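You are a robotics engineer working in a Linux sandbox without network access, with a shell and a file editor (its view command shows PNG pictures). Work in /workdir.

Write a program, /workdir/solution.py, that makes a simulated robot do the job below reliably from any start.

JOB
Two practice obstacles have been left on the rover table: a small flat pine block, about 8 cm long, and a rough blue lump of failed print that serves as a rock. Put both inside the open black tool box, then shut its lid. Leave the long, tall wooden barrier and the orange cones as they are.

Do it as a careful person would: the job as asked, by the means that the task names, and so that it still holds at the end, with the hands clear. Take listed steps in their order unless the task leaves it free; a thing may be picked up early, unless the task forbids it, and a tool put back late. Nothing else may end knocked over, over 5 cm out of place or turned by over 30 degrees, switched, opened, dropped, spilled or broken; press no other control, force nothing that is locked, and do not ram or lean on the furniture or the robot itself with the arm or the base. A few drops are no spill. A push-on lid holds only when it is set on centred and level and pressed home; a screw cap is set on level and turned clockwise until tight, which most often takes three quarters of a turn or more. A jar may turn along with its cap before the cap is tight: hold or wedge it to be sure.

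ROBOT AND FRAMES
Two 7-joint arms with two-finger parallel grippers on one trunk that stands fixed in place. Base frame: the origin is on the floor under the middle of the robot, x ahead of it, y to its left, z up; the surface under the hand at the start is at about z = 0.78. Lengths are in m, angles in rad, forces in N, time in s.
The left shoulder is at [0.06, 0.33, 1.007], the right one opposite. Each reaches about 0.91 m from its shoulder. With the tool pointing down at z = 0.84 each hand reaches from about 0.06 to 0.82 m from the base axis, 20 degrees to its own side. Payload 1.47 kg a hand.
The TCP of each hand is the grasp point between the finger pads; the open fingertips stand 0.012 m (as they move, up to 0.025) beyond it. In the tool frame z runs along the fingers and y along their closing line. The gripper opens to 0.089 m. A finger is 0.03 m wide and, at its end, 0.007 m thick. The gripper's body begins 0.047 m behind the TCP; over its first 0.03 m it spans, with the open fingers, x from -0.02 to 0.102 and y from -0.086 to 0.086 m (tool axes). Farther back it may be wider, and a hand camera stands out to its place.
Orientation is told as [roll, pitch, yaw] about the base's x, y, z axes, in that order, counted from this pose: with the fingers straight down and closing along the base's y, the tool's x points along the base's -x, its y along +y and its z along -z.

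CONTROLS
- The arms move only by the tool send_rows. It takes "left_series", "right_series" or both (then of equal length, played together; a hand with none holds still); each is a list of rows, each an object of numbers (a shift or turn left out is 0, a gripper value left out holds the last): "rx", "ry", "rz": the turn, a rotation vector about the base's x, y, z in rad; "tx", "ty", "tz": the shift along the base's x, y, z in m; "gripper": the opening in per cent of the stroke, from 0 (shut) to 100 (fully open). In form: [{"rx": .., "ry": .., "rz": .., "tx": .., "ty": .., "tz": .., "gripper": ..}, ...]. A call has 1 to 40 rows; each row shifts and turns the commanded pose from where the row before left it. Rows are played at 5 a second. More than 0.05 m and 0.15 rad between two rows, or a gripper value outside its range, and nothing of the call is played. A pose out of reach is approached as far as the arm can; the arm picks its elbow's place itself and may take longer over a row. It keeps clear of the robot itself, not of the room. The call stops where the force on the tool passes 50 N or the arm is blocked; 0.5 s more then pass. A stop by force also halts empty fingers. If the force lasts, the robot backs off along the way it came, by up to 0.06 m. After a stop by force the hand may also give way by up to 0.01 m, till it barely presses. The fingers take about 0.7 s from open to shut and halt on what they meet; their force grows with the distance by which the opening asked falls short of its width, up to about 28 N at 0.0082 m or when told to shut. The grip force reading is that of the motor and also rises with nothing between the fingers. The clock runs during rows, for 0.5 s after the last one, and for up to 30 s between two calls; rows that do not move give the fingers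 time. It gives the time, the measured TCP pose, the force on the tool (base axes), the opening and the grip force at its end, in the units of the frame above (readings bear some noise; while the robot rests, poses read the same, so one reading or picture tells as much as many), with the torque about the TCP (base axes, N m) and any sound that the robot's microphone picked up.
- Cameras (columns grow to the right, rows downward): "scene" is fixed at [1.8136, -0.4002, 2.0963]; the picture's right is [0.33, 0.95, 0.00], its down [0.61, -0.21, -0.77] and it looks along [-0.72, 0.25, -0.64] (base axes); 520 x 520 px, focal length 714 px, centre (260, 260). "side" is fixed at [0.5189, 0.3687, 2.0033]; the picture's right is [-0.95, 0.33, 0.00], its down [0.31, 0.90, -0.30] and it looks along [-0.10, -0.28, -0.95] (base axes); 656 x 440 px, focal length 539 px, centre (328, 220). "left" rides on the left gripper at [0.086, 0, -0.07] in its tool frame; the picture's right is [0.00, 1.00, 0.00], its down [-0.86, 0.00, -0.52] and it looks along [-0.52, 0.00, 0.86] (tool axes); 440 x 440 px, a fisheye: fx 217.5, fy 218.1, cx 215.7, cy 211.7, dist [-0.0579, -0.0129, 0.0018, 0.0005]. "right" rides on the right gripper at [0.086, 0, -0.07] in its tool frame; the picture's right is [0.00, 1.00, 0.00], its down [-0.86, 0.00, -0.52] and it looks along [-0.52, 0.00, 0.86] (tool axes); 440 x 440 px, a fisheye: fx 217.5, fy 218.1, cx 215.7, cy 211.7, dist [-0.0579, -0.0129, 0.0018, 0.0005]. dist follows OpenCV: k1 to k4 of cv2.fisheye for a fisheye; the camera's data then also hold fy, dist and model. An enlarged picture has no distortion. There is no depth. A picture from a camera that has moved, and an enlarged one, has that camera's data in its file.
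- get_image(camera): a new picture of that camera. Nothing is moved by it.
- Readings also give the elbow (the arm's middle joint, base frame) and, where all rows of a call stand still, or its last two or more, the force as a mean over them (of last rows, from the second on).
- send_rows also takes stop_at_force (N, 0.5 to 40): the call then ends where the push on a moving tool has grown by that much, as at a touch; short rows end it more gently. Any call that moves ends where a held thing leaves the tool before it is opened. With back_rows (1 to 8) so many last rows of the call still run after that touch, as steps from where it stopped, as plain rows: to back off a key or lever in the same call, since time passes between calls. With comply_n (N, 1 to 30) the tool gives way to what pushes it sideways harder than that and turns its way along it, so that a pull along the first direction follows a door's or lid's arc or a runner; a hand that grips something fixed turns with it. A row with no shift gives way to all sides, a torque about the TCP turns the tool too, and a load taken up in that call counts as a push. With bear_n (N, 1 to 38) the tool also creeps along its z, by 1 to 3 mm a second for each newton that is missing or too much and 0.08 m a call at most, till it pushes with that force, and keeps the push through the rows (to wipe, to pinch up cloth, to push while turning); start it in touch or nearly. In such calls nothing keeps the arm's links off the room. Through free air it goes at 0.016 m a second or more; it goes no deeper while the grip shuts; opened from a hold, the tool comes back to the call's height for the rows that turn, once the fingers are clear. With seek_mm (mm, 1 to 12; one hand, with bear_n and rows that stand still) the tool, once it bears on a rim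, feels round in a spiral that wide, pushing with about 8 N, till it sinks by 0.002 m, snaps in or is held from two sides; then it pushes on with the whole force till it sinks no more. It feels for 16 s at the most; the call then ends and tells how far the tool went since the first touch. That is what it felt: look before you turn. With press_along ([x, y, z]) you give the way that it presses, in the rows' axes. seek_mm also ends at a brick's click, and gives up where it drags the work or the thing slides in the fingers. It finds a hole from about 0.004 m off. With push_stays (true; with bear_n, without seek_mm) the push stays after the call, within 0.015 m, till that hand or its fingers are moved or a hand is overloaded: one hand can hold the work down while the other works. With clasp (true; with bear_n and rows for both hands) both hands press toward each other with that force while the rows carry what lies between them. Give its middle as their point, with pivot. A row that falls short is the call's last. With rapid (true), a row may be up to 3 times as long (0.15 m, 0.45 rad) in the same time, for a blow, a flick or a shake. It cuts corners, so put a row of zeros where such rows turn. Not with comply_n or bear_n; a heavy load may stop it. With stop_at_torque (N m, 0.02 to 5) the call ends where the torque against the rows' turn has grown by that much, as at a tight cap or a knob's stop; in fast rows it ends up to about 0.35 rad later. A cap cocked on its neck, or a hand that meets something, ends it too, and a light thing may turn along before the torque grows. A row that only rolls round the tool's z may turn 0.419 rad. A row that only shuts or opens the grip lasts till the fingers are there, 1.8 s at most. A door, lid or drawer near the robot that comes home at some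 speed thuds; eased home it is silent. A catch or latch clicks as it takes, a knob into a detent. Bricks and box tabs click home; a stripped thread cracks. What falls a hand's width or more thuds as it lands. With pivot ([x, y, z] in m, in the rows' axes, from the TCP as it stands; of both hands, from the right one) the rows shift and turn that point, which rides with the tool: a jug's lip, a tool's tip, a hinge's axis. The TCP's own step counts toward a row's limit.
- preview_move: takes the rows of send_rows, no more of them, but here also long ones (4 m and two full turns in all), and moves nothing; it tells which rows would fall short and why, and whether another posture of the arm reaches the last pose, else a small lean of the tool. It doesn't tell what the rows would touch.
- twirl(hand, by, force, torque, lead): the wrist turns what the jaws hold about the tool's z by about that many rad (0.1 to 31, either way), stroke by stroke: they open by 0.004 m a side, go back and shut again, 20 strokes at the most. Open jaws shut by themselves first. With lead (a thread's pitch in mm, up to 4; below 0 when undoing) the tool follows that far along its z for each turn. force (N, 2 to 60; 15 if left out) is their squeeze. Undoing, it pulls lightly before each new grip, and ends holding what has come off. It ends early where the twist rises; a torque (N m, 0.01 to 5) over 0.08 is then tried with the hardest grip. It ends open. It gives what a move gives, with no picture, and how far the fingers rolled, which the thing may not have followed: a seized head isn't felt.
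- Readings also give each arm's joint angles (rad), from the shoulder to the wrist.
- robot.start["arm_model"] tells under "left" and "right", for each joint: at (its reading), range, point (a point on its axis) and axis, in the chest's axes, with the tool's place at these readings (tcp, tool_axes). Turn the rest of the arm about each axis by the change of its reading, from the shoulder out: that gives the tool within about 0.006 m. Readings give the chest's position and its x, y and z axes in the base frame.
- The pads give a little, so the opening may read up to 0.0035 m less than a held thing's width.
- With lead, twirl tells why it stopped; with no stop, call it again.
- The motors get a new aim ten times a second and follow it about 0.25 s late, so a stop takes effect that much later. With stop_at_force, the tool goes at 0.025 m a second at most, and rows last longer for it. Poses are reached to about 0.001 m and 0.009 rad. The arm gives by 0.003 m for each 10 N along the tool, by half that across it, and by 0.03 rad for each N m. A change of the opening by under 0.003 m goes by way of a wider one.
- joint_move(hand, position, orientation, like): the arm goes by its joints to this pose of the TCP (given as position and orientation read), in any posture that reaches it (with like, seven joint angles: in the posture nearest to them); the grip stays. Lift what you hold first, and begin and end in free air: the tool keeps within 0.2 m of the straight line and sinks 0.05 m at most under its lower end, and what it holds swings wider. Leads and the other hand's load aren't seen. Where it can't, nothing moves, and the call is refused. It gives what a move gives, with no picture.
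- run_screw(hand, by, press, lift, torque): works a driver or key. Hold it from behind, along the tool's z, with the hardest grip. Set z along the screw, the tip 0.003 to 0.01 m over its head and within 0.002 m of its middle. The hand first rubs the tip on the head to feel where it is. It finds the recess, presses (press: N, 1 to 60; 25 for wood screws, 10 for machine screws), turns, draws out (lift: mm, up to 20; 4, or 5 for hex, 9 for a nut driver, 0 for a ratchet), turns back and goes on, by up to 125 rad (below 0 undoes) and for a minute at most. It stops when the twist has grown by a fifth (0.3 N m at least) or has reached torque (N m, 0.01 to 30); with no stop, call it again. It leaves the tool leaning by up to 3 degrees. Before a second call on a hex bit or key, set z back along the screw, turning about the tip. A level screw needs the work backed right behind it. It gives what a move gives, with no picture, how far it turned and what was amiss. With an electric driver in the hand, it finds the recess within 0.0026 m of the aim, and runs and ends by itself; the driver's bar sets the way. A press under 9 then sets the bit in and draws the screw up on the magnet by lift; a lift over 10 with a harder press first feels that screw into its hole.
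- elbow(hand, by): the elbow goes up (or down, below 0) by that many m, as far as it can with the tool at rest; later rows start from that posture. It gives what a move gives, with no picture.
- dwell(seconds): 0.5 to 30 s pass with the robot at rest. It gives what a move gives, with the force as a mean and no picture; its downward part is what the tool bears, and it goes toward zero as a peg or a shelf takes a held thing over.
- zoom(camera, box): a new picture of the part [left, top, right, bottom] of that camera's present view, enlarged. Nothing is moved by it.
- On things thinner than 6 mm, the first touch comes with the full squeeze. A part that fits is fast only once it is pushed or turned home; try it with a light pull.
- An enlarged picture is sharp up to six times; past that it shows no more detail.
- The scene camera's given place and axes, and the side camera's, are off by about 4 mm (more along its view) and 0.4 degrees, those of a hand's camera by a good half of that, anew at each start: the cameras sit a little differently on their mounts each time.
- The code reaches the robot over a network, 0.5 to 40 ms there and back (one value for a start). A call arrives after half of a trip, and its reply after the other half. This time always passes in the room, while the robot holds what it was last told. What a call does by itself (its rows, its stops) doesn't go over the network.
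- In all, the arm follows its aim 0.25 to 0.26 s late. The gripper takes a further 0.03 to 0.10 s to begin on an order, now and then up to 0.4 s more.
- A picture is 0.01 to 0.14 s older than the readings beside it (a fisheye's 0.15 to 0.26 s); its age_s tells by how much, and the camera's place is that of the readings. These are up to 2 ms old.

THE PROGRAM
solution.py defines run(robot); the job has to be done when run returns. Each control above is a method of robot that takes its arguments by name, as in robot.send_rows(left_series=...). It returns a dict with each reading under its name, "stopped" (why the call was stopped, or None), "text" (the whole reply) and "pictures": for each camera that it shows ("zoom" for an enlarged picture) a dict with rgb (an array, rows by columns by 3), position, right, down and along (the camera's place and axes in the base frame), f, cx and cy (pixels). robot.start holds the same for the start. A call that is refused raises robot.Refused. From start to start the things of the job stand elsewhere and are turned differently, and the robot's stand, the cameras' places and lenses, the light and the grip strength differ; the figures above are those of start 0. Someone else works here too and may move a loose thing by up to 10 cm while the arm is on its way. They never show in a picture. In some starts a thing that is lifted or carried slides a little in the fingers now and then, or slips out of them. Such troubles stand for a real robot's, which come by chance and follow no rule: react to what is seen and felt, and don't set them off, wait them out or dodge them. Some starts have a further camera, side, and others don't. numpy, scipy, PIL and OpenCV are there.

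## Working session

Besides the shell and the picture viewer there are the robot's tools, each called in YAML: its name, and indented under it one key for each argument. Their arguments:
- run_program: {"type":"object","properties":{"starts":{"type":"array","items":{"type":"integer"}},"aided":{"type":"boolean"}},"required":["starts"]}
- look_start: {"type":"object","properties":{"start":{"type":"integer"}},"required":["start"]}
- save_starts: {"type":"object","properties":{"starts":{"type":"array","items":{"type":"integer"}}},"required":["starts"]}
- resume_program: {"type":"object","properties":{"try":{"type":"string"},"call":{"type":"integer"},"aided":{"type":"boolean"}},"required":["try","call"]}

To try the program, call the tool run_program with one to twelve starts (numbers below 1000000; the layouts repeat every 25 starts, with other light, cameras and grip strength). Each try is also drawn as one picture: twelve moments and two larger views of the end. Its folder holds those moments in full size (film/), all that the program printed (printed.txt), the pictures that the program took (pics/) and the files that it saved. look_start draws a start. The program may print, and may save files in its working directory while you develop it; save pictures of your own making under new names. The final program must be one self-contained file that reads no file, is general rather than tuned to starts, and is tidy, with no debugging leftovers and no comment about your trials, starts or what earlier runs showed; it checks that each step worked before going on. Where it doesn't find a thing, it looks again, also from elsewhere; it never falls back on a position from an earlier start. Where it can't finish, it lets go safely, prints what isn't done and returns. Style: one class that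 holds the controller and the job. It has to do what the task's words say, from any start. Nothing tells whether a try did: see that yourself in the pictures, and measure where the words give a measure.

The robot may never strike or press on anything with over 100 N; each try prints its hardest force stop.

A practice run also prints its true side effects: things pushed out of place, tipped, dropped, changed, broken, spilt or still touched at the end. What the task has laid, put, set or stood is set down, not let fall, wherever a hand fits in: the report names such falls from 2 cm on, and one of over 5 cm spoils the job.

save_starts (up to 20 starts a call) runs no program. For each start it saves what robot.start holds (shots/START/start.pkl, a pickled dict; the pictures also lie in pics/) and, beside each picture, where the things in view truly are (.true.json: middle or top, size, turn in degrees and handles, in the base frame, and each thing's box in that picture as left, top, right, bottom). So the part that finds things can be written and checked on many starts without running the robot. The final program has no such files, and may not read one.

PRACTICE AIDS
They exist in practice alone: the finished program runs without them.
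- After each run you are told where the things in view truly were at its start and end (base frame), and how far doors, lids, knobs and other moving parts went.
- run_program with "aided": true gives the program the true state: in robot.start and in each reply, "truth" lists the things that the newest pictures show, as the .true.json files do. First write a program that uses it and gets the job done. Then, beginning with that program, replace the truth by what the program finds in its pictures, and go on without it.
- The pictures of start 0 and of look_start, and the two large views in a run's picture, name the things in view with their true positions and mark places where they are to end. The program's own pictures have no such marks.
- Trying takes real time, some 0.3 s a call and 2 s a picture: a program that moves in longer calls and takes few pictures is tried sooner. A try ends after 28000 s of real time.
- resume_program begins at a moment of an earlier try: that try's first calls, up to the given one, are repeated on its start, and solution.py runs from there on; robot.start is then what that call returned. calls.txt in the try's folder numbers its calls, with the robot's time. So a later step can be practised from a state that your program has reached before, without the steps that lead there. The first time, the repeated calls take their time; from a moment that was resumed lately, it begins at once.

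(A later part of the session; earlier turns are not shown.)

View /workdir/view/scenes0.png

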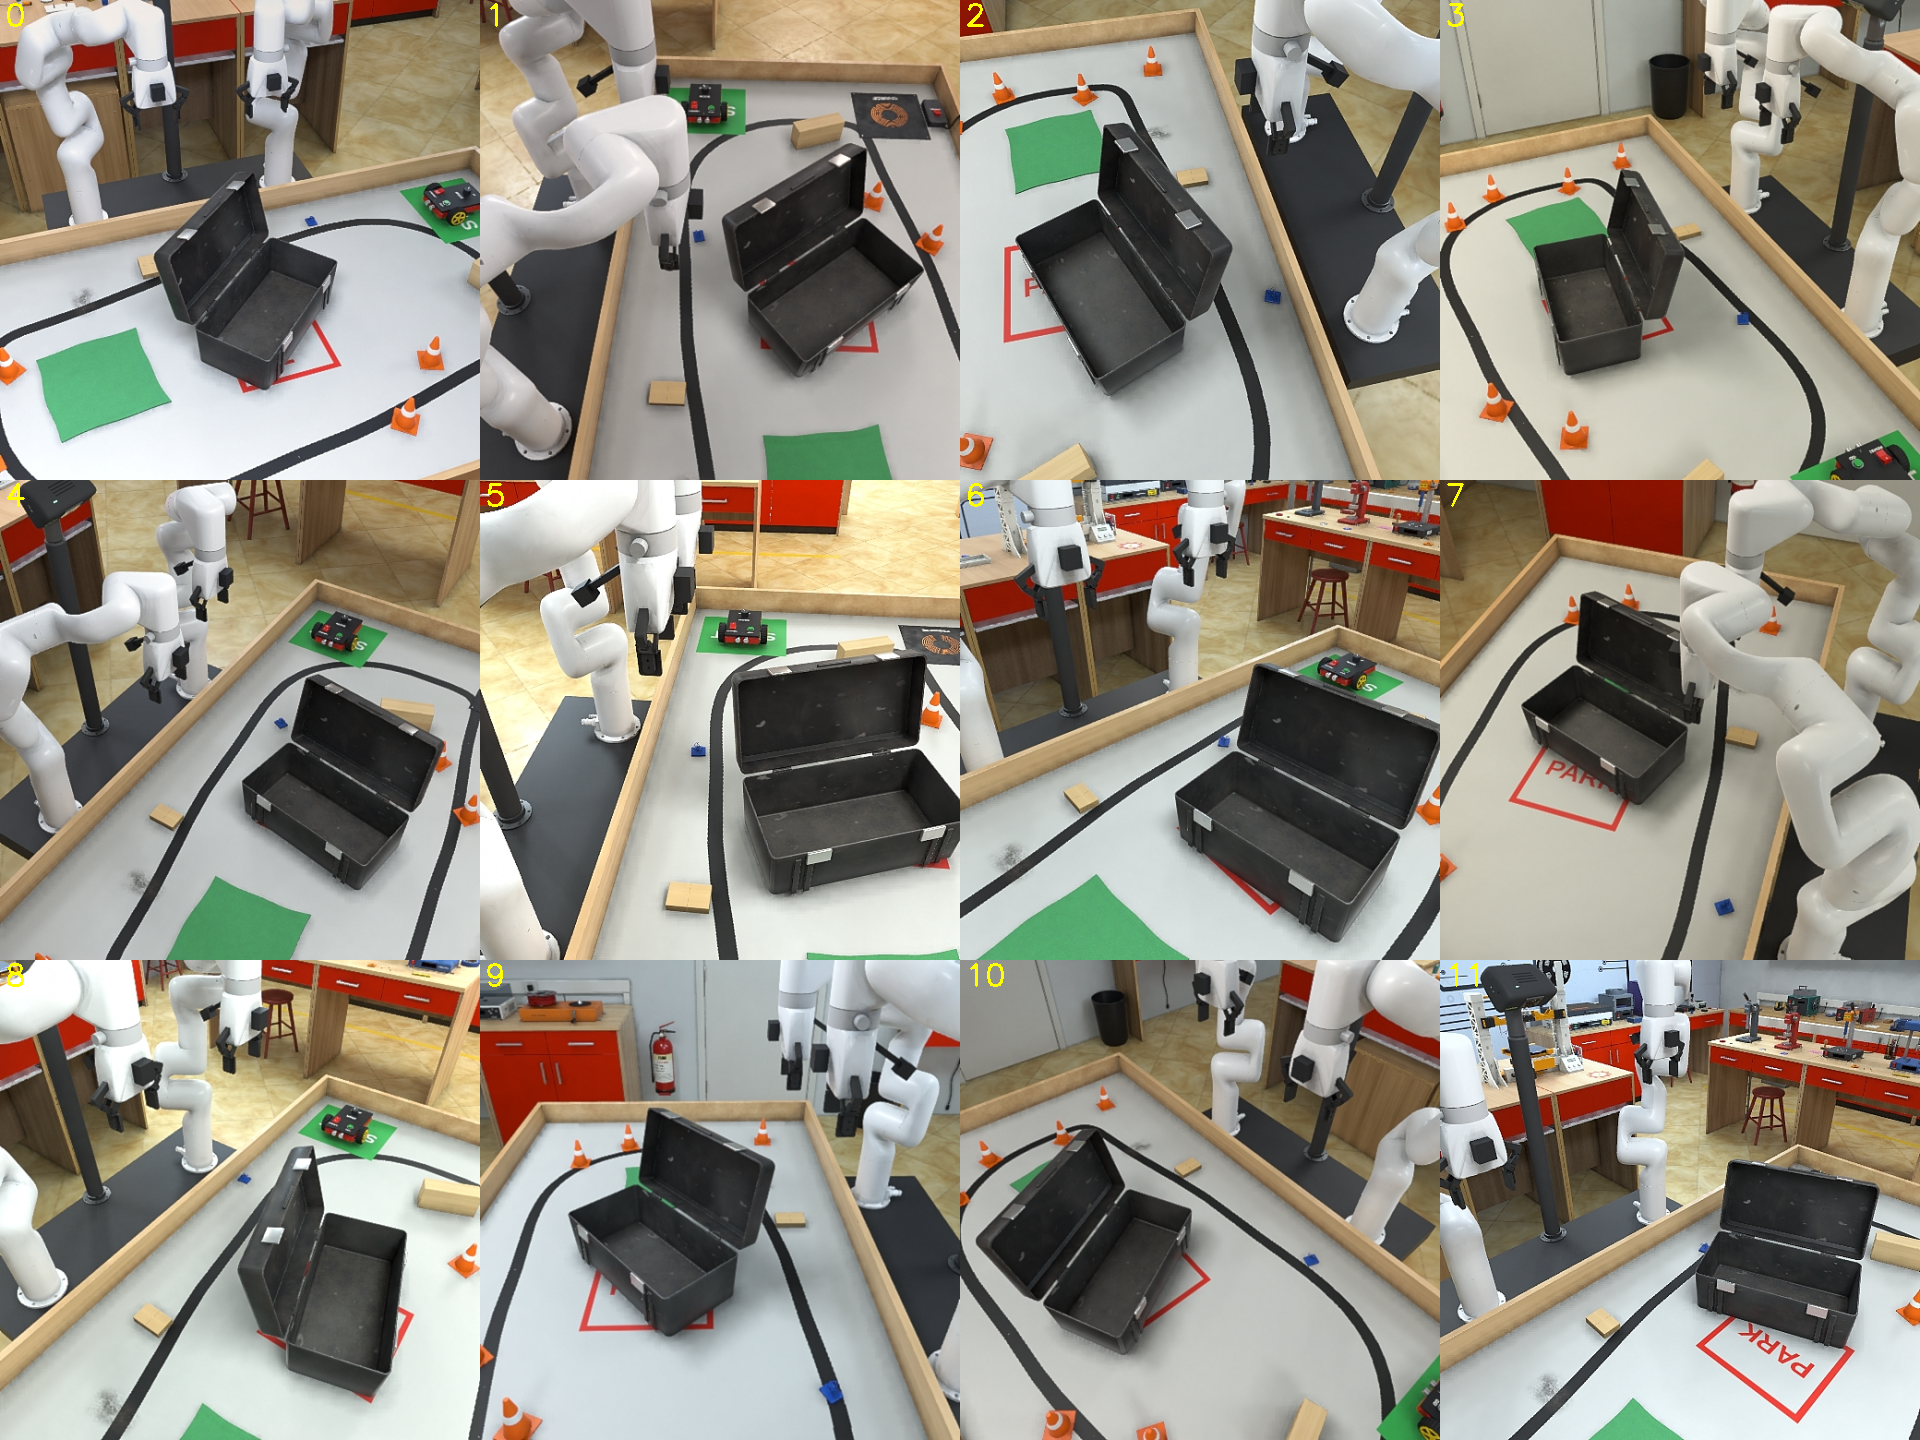

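View /workdir/view/scenes12.png

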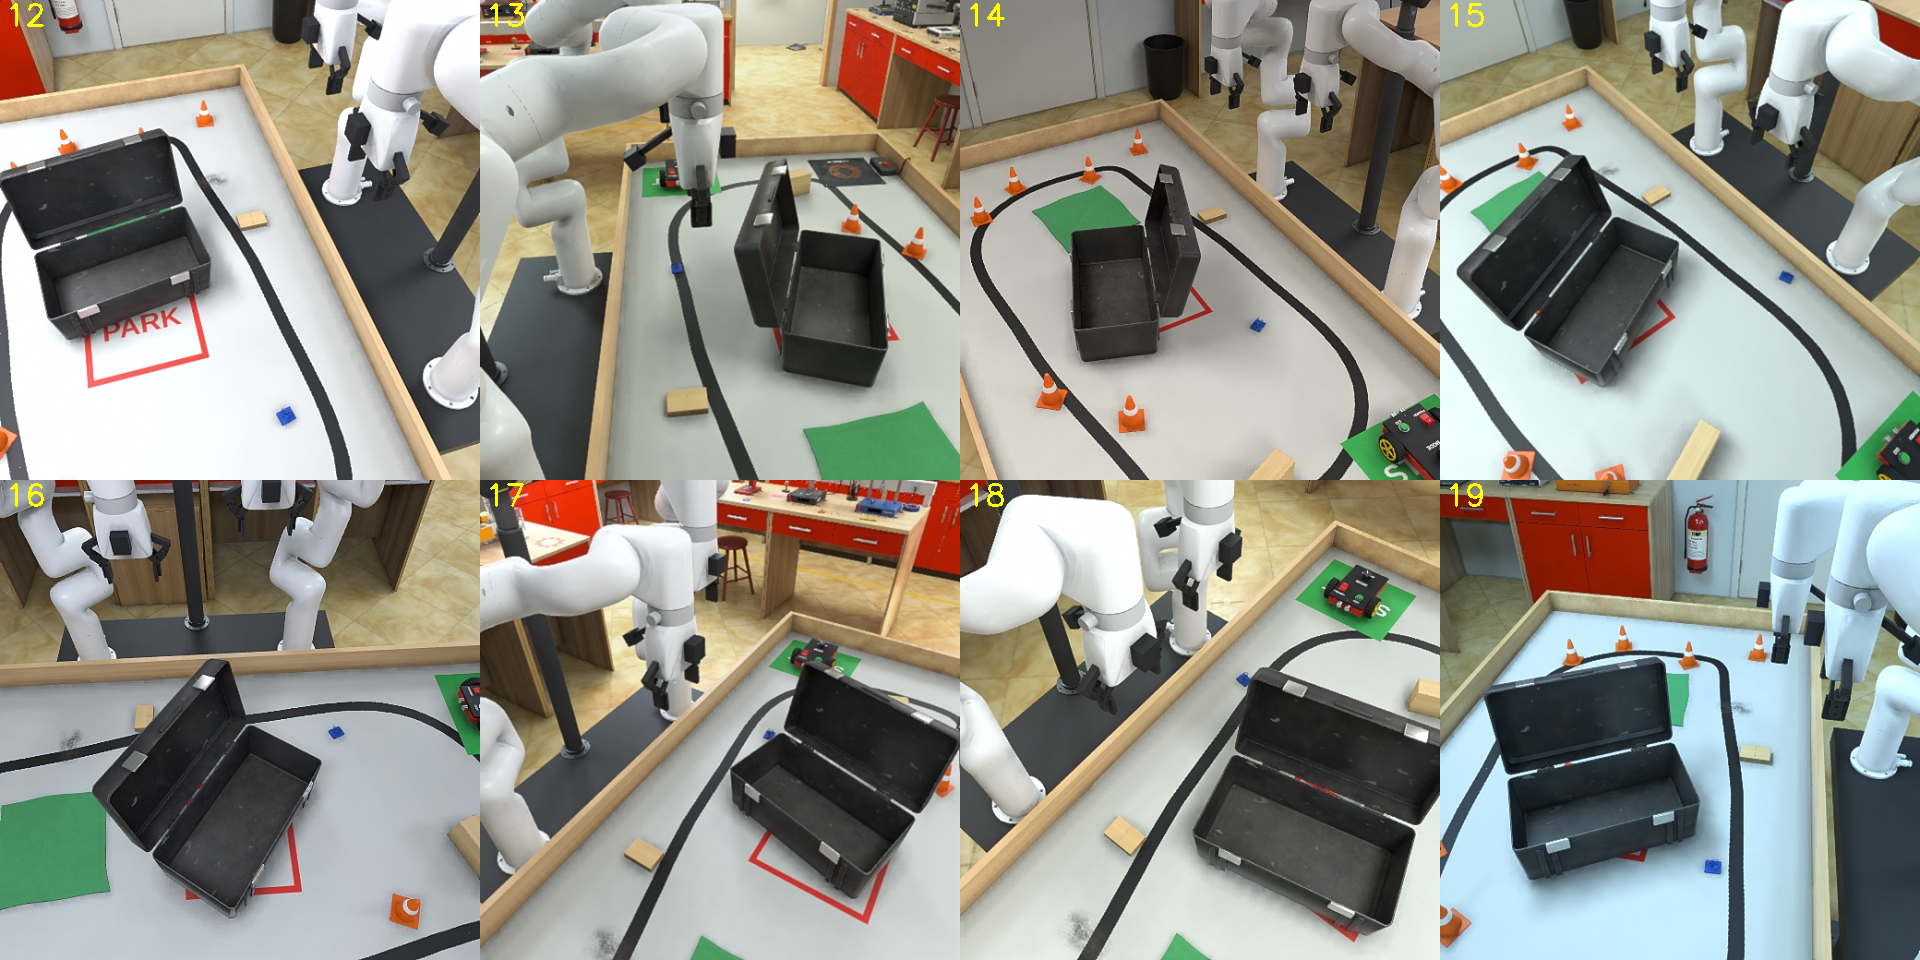

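```bash
cd /workdir; cat > dev/common.py <<'E'
import pickle,json,glob,numpy as np
def load(s): return pickle.load(open(f'/workdir/shots/{s}/start.pkl','rb'))
def truth(s):
    T={}
    for f in sorted(glob.glob(f'/workdir/shots/{s}/pics/*.true.json')):
        for t in json.load(open(f))['things']: T.setdefault(t['name'],t)
    return T
E
cd dev; python3 -c "
from common import *
for s in range(20):
    T=truth(s); d=load(s)
    print(s, d['chest position'], d['left_position'],d['right_position'])
    for n,t in T.items():
        print('   ',{k:v for k,v in t.items() if k not in('box','moves','tilt')})
"
```

```text
0 [-0.0, 0.0, 1.007] [0.3541, 0.167, 1.2195] [0.3685, -0.1327, 1.2486]
    {'name': 'pine block', 'centre': [0.39, -0.2, 0.789], 'size': [0.08, 0.05, 0.018], 'yaw': 180.0, 'foot_top_z': [0.78, 0.798]}
    {'name': 'tool box', 'top': [0.709, 0.054, 0.784], 'size': [0.374, 0.182], 'yaw': 132.0}
    {'name': 'failed print', 'centre': [0.342, 0.334, 0.792], 'size': [0.036, 0.03, 0.024], 'yaw': 178.0, 'foot_top_z': [0.78, 0.804]}
    {'name': 'tool box lid', 'centre': [0.578, -0.062, 0.997], 'handles': [[0.584, -0.057, 1.109]], 'axis': [0.66, -0.75, 0.0], 'pivot': [0.63, -0.017, 0.904], 'now': 105.0, 'shut_open': [0.0, 105.0]}
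1 [-0.0, -0.0001, 1.007] [0.3015, 0.1086, 1.2747] [0.3714, -0.1242, 1.2196]
    {'name': 'pine block', 'centre': [0.34, -0.25, 0.789], 'size': [0.08, 0.05, 0.018], 'yaw': -180.0, 'foot_top_z': [0.78, 0.798]}
    {'name': 'tool box', 'top': [0.732, -0.008, 0.784], 'size': [0.374, 0.182], 'yaw': 39.0}
    {'name': 'failed print', 'centre': [0.385, 0.202, 0.792], 'size': [0.036, 0.03, 0.024], 'yaw': -77.0, 'foot_top_z': [0.78, 0.804]}
    {'name': 'tool box lid', 'centre': [0.623, 0.129, 0.997], 'handles': [[0.628, 0.122, 1.109]], 'axis': [-0.78, -0.62, 0.0], 'pivot': [0.666, 0.075, 0.904], 'now': 105.0, 'shut_open': [0.0, 105.0]}
2 [0.0, -0.0001, 1.0071] [0.3343, 0.2039, 1.2795] [0.3265, -0.3299, 1.2795]
    {'name': 'pine block', 'centre': [0.39, -0.15, 0.789], 'size': [0.08, 0.05, 0.018], 'yaw': 180.0, 'foot_top_z': [0.78, 0.798]}
    {'name': 'tool box', 'top': [0.666, 0.186, 0.784], 'size': [0.374, 0.182], 'yaw': 112.0}
    {'name': 'failed print', 'centre': [0.28, 0.247, 0.792], 'size': [0.036, 0.03, 0.024], 'yaw': 156.0, 'foot_top_z': [0.78, 0.804]}
    {'name': 'tool box lid', 'centre': [0.504, 0.121, 0.997], 'handles': [[0.511, 0.124, 1.109]], 'axis': [0.37, -0.93, 0.0], 'pivot': [0.567, 0.146, 0.904], 'now': 105.0, 'shut_open': [0.0, 105.0]}
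3 [0.0001, 0.0001, 1.0071] [0.2813, 0.153, 1.2977] [0.3073, -0.0897, 1.2867]
    {'name': 'pine block', 'centre': [0.34, -0.2, 0.789], 'size': [0.08, 0.05, 0.018], 'yaw': 180.0, 'foot_top_z': [0.78, 0.798]}
    {'name': 'tool box', 'top': [0.748, 0.037, 0.784], 'size': [0.374, 0.182], 'yaw': 84.0}
    {'name': 'failed print', 'centre': [0.373, 0.223, 0.792], 'size': [0.036, 0.03, 0.024], 'yaw': 65.0, 'foot_top_z': [0.78, 0.804]}
    {'name': 'tool box lid', 'centre': [0.574, 0.055, 0.997], 'handles': [[0.582, 0.055, 1.109]], 'axis': [-0.11, -0.99, 0.0], 'pivot': [0.643, 0.048, 0.904], 'now': 105.0, 'shut_open': [0.0, 105.0]}
4 [-0.0001, -0.0001, 1.0071] [0.2988, 0.1159, 1.2804] [0.3584, -0.1578, 1.2432]
    {'name': 'pine block', 'centre': [0.34, -0.2, 0.789], 'size': [0.08, 0.05, 0.018], 'yaw': 180.0, 'foot_top_z': [0.78, 0.798]}
    {'name': 'tool box', 'top': [0.711, -0.002, 0.784], 'size': [0.374, 0.182], 'yaw': -10.0}
    {'name': 'failed print', 'centre': [0.421, 0.294, 0.792], 'size': [0.036, 0.03, 0.024], 'yaw': 153.0, 'foot_top_z': [0.78, 0.804]}
    {'name': 'tool box lid', 'centre': [0.741, 0.17, 0.997], 'handles': [[0.74, 0.162, 1.109]], 'axis': [-0.98, 0.17, 0.0], 'pivot': [0.729, 0.102, 0.904], 'now': 105.0, 'shut_open': [0.0, 105.0]}
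5 [0.0, 0.0, 1.0072] [0.3035, 0.1027, 1.2562] [0.3009, -0.1101, 1.2732]
    {'name': 'pine block', 'centre': [0.34, -0.2, 0.789], 'size': [0.08, 0.05, 0.018], 'yaw': -180.0, 'foot_top_z': [0.78, 0.798]}
    {'name': 'tool box', 'top': [0.643, -0.022, 0.784], 'size': [0.374, 0.182], 'yaw': 19.0}
    {'name': 'failed print', 'centre': [0.302, 0.21, 0.792], 'size': [0.036, 0.03, 0.024], 'yaw': 7.0, 'foot_top_z': [0.78, 0.804]}
    {'name': 'tool box lid', 'centre': [0.586, 0.143, 0.997], 'handles': [[0.589, 0.136, 1.109]], 'axis': [-0.95, -0.33, 0.0], 'pivot': [0.608, 0.078, 0.904], 'now': 105.0, 'shut_open': [0.0, 105.0]}
6 [0.0001, 0.0001, 1.0071] [0.3483, 0.1789, 1.2475] [0.355, -0.1655, 1.2569]
    {'name': 'pine block', 'centre': [0.34, -0.2, 0.789], 'size': [0.08, 0.05, 0.018], 'yaw': -180.0, 'foot_top_z': [0.78, 0.798]}
    {'name': 'tool box', 'top': [0.755, 0.032, 0.784], 'size': [0.374, 0.182], 'yaw': 8.0}
    {'name': 'failed print', 'centre': [0.386, 0.217, 0.792], 'size': [0.036, 0.03, 0.024], 'yaw': -50.0, 'foot_top_z': [0.78, 0.804]}
    {'name': 'tool box lid', 'centre': [0.729, 0.205, 0.997], 'handles': [[0.731, 0.197, 1.109]], 'axis': [-0.99, -0.15, 0.0], 'pivot': [0.74, 0.137, 0.904], 'now': 105.0, 'shut_open': [0.0, 105.0]}
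7 [0.0, -0.0001, 1.007] [0.3746, 0.1143, 1.2197] [0.3639, -0.1445, 1.2198]
    {'name': 'pine block', 'centre': [0.34, -0.2, 0.789], 'size': [0.08, 0.05, 0.018], 'yaw': 180.0, 'foot_top_z': [0.78, 0.798]}
    {'name': 'tool box', 'top': [0.677, -0.059, 0.784], 'size': [0.374, 0.182], 'yaw': 161.0}
    {'name': 'failed print', 'centre': [0.256, 0.287, 0.792], 'size': [0.036, 0.03, 0.024], 'yaw': 36.0, 'foot_top_z': [0.78, 0.804]}
    {'name': 'tool box lid', 'centre': [0.619, -0.224, 0.997], 'handles': [[0.622, -0.217, 1.109]], 'axis': [0.94, -0.33, 0.0], 'pivot': [0.642, -0.159, 0.904], 'now': 105.0, 'shut_open': [0.0, 105.0]}
8 [-0.0001, 0.0001, 1.007] [0.3501, 0.1754, 1.2684] [0.2996, -0.1135, 1.2583]
    {'name': 'pine block', 'centre': [0.39, -0.25, 0.789], 'size': [0.08, 0.05, 0.018], 'yaw': 180.0, 'foot_top_z': [0.78, 0.798]}
    {'name': 'tool box', 'top': [0.751, 0.042, 0.784], 'size': [0.374, 0.182], 'yaw': 105.0}
    {'name': 'failed print', 'centre': [0.271, 0.303, 0.792], 'size': [0.036, 0.03, 0.024], 'yaw': -175.0, 'foot_top_z': [0.78, 0.804]}
    {'name': 'tool box lid', 'centre': [0.583, -0.005, 0.997], 'handles': [[0.59, -0.003, 1.109]], 'axis': [0.27, -0.96, 0.0], 'pivot': [0.649, 0.013, 0.904], 'now': 105.0, 'shut_open': [0.0, 105.0]}
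9 [-0.0001, 0.0001, 1.0072] [0.342, 0.1906, 1.2499] [0.3798, -0.0953, 1.2196]
    {'name': 'pine block', 'centre': [0.34, -0.15, 0.789], 'size': [0.08, 0.05, 0.018], 'yaw': 180.0, 'foot_top_z': [0.78, 0.798]}
    {'name': 'tool box', 'top': [0.705, 0.047, 0.784], 'size': [0.374, 0.182], 'yaw': 131.0}
    {'name': 'failed print', 'centre': [0.338, 0.39, 0.792], 'size': [0.036, 0.03, 0.024], 'yaw': 119.0, 'foot_top_z': [0.78, 0.804]}
    {'name': 'tool box lid', 'centre': [0.574, -0.068, 0.997], 'handles': [[0.579, -0.063, 1.109]], 'axis': [0.66, -0.75, 0.0], 'pivot': [0.625, -0.023, 0.904], 'now': 105.0, 'shut_open': [0.0, 105.0]}
10 [-0.0001, -0.0001, 1.007] [0.3327, 0.2066, 1.2629] [0.2924, -0.1311, 1.3015]
    {'name': 'pine block', 'centre': [0.34, -0.2, 0.789], 'size': [0.08, 0.05, 0.018], 'yaw': 180.0, 'foot_top_z': [0.78, 0.798]}
    {'name': 'tool box', 'top': [0.725, 0.037, 0.784], 'size': [0.374, 0.182], 'yaw': -152.0}
    {'name': 'failed print', 'centre': [0.297, 0.312, 0.792], 'size': [0.036, 0.03, 0.024], 'yaw': 160.0, 'foot_top_z': [0.78, 0.804]}
    {'name': 'tool box lid', 'centre': [0.807, -0.118, 0.997], 'handles': [[0.803, -0.111, 1.109]], 'axis': [0.88, 0.47, 0.0], 'pivot': [0.775, -0.057, 0.904], 'now': 105.0, 'shut_open': [0.0, 105.0]}
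11 [0.0001, -0.0, 1.0071] [0.2303, 0.2228, 1.3247] [0.3269, -0.33, 1.2294]
    {'name': 'pine block', 'centre': [0.39, -0.15, 0.789], 'size': [0.08, 0.05, 0.018], 'yaw': 180.0, 'foot_top_z': [0.78, 0.798]}
    {'name': 'tool box', 'top': [0.659, 0.23, 0.784], 'size': [0.374, 0.182], 'yaw': 22.0}
    {'name': 'failed print', 'centre': [0.367, 0.274, 0.792], 'size': [0.036, 0.03, 0.024], 'yaw': 106.0, 'foot_top_z': [0.78, 0.804]}
    {'name': 'tool box lid', 'centre': [0.594, 0.392, 0.997], 'handles': [[0.597, 0.385, 1.109]], 'axis': [-0.93, -0.38, 0.0], 'pivot': [0.62, 0.329, 0.904], 'now': 105.0, 'shut_open': [0.0, 105.0]}
12 [0.0001, 0.0001, 1.0071] [0.3013, 0.1095, 1.2935] [0.2652, -0.1802, 1.2924]
    {'name': 'pine block', 'centre': [0.39, -0.25, 0.789], 'size': [0.08, 0.05, 0.018], 'yaw': 180.0, 'foot_top_z': [0.78, 0.798]}
    {'name': 'tool box', 'top': [0.761, -0.127, 0.784], 'size': [0.374, 0.182], 'yaw': -171.0}
    {'name': 'failed print', 'centre': [0.473, 0.311, 0.792], 'size': [0.036, 0.03, 0.024], 'yaw': -168.0, 'foot_top_z': [0.78, 0.804]}
    {'name': 'tool box lid', 'centre': [0.788, -0.3, 0.997], 'handles': [[0.787, -0.292, 1.109]], 'axis': [0.99, 0.15, 0.0], 'pivot': [0.777, -0.232, 0.904], 'now': 105.0, 'shut_open': [0.0, 105.0]}
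13 [-0.0, -0.0001, 1.0069] [0.3386, 0.1969, 1.2743] [0.3773, -0.1049, 1.2198]
    {'name': 'pine block', 'centre': [0.34, -0.15, 0.789], 'size': [0.08, 0.05, 0.018], 'yaw': 180.0, 'foot_top_z': [0.78, 0.798]}
    {'name': 'tool box', 'top': [0.705, 0.058, 0.784], 'size': [0.374, 0.182], 'yaw': 69.0}
    {'name': 'failed print', 'centre': [0.336, 0.298, 0.792], 'size': [0.036, 0.03, 0.024], 'yaw': 94.0, 'foot_top_z': [0.78, 0.804]}
    {'name': 'tool box lid', 'centre': [0.541, 0.119, 0.997], 'handles': [[0.549, 0.116, 1.109]], 'axis': [-0.35, -0.94, 0.0], 'pivot': [0.606, 0.095, 0.904], 'now': 105.0, 'shut_open': [0.0, 105.0]}
14 [-0.0002, 0.0001, 1.0071] [0.2897, 0.1369, 1.3048] [0.3537, -0.1681, 1.2456]
    {'name': 'pine block', 'centre': [0.34, -0.25, 0.789], 'size': [0.08, 0.05, 0.018], 'yaw': 180.0, 'foot_top_z': [0.78, 0.798]}
    {'name': 'tool box', 'top': [0.781, -0.021, 0.784], 'size': [0.374, 0.182], 'yaw': 70.0}
    {'name': 'failed print', 'centre': [0.479, 0.237, 0.792], 'size': [0.036, 0.03, 0.024], 'yaw': 28.0, 'foot_top_z': [0.78, 0.804]}
    {'name': 'tool box lid', 'centre': [0.617, 0.038, 0.997], 'handles': [[0.624, 0.035, 1.109]], 'axis': [-0.34, -0.94, 0.0], 'pivot': [0.681, 0.014, 0.904], 'now': 105.0, 'shut_open': [0.0, 105.0]}
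15 [0.0, -0.0001, 1.007] [0.3474, 0.1807, 1.2197] [0.3567, -0.1615, 1.2196]
    {'name': 'pine block', 'centre': [0.39, -0.2, 0.789], 'size': [0.08, 0.05, 0.018], 'yaw': 180.0, 'foot_top_z': [0.78, 0.798]}
    {'name': 'tool box', 'top': [0.722, 0.055, 0.784], 'size': [0.374, 0.182], 'yaw': -155.0}
    {'name': 'failed print', 'centre': [0.285, 0.277, 0.792], 'size': [0.036, 0.03, 0.024], 'yaw': -70.0, 'foot_top_z': [0.78, 0.804]}
    {'name': 'tool box lid', 'centre': [0.796, -0.103, 0.997], 'handles': [[0.793, -0.096, 1.109]], 'axis': [0.91, 0.42, 0.0], 'pivot': [0.767, -0.041, 0.904], 'now': 105.0, 'shut_open': [0.0, 105.0]}
16 [-0.0001, -0.0001, 1.0069] [0.2626, 0.1831, 1.3128] [0.3061, -0.0956, 1.2471]
    {'name': 'pine block', 'centre': [0.34, -0.15, 0.789], 'size': [0.08, 0.05, 0.018], 'yaw': -180.0, 'foot_top_z': [0.78, 0.798]}
    {'name': 'tool box', 'top': [0.681, 0.107, 0.784], 'size': [0.374, 0.182], 'yaw': 144.0}
    {'name': 'failed print', 'centre': [0.423, 0.389, 0.792], 'size': [0.036, 0.03, 0.024], 'yaw': 113.0, 'foot_top_z': [0.78, 0.804]}
    {'name': 'tool box lid', 'centre': [0.579, -0.035, 0.997], 'handles': [[0.584, -0.029, 1.109]], 'axis': [0.81, -0.58, 0.0], 'pivot': [0.619, 0.021, 0.904], 'now': 105.0, 'shut_open': [0.0, 105.0]}
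17 [-0.0001, 0.0001, 1.0067] [0.2712, 0.1705, 1.2583] [0.3832, -0.0809, 1.2195]
    {'name': 'pine block', 'centre': [0.34, -0.2, 0.789], 'size': [0.08, 0.05, 0.018], 'yaw': 180.0, 'foot_top_z': [0.78, 0.798]}
    {'name': 'tool box', 'top': [0.642, 0.097, 0.784], 'size': [0.374, 0.182], 'yaw': -15.0}
    {'name': 'failed print', 'centre': [0.406, 0.337, 0.792], 'size': [0.036, 0.03, 0.024], 'yaw': -81.0, 'foot_top_z': [0.78, 0.804]}
    {'name': 'tool box lid', 'centre': [0.688, 0.265, 0.997], 'handles': [[0.686, 0.258, 1.109]], 'axis': [-0.97, 0.26, 0.0], 'pivot': [0.67, 0.199, 0.904], 'now': 105.0, 'shut_open': [0.0, 105.0]}
18 [0.0001, -0.0003, 1.0071] [0.3089, 0.0846, 1.2468] [0.355, -0.1657, 1.2571]
    {'name': 'pine block', 'centre': [0.34, -0.25, 0.789], 'size': [0.08, 0.05, 0.018], 'yaw': -180.0, 'foot_top_z': [0.78, 0.798]}
    {'name': 'tool box', 'top': [0.655, -0.049, 0.784], 'size': [0.374, 0.182], 'yaw': 12.0}
    {'name': 'failed print', 'centre': [0.291, 0.276, 0.792], 'size': [0.036, 0.03, 0.024], 'yaw': -11.0, 'foot_top_z': [0.78, 0.804]}
    {'name': 'tool box lid', 'centre': [0.619, 0.122, 0.997], 'handles': [[0.621, 0.114, 1.109]], 'axis': [-0.98, -0.21, 0.0], 'pivot': [0.633, 0.055, 0.904], 'now': 105.0, 'shut_open': [0.0, 105.0]}
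19 [0.0001, 0.0, 1.007] [0.2972, 0.1198, 1.2961] [0.3715, -0.1238, 1.2196]
    {'name': 'pine block', 'centre': [0.39, -0.25, 0.789], 'size': [0.08, 0.05, 0.018], 'yaw': -180.0, 'foot_top_z': [0.78, 0.798]}
    {'name': 'tool box', 'top': [0.718, 0.047, 0.784], 'size': [0.374, 0.182], 'yaw': -151.0}
    {'name': 'failed print', 'centre': [0.453, 0.115, 0.792], 'size': [0.036, 0.03, 0.024], 'yaw': 3.0, 'foot_top_z': [0.78, 0.804]}
    {'name': 'tool box lid', 'centre': [0.803, -0.106, 0.997], 'handles': [[0.799, -0.099, 1.109]], 'axis': [0.87, 0.49, 0.0], 'pivot': [0.77, -0.046, 0.904], 'now': 105.0, 'shut_open': [0.0, 105.0]}
```

```bash
cd /workdir/dev; python3 -c "
from common import *
import cv2
for cam,(w,h),n in (('side',(492,330),4),('left',(400,400),5),('right',(400,400),5)):
    ims=[]
    for s in range(20):
        p=load(s)['pictures']
        im=cv2.resize(p[cam]['rgb'][:,:,::-1],(w,h),interpolation=cv2.INTER_AREA)
        cv2.putText(im,str(s),(5,25),0,1,(0,255,255),2)
        ims.append(im)
    cv2.imwrite(f'../view/{cam}s.png',np.vstack([np.hstack(ims[i:i+n]) for i in range(0,20,n)]))
"
```

```text
(no output)
```

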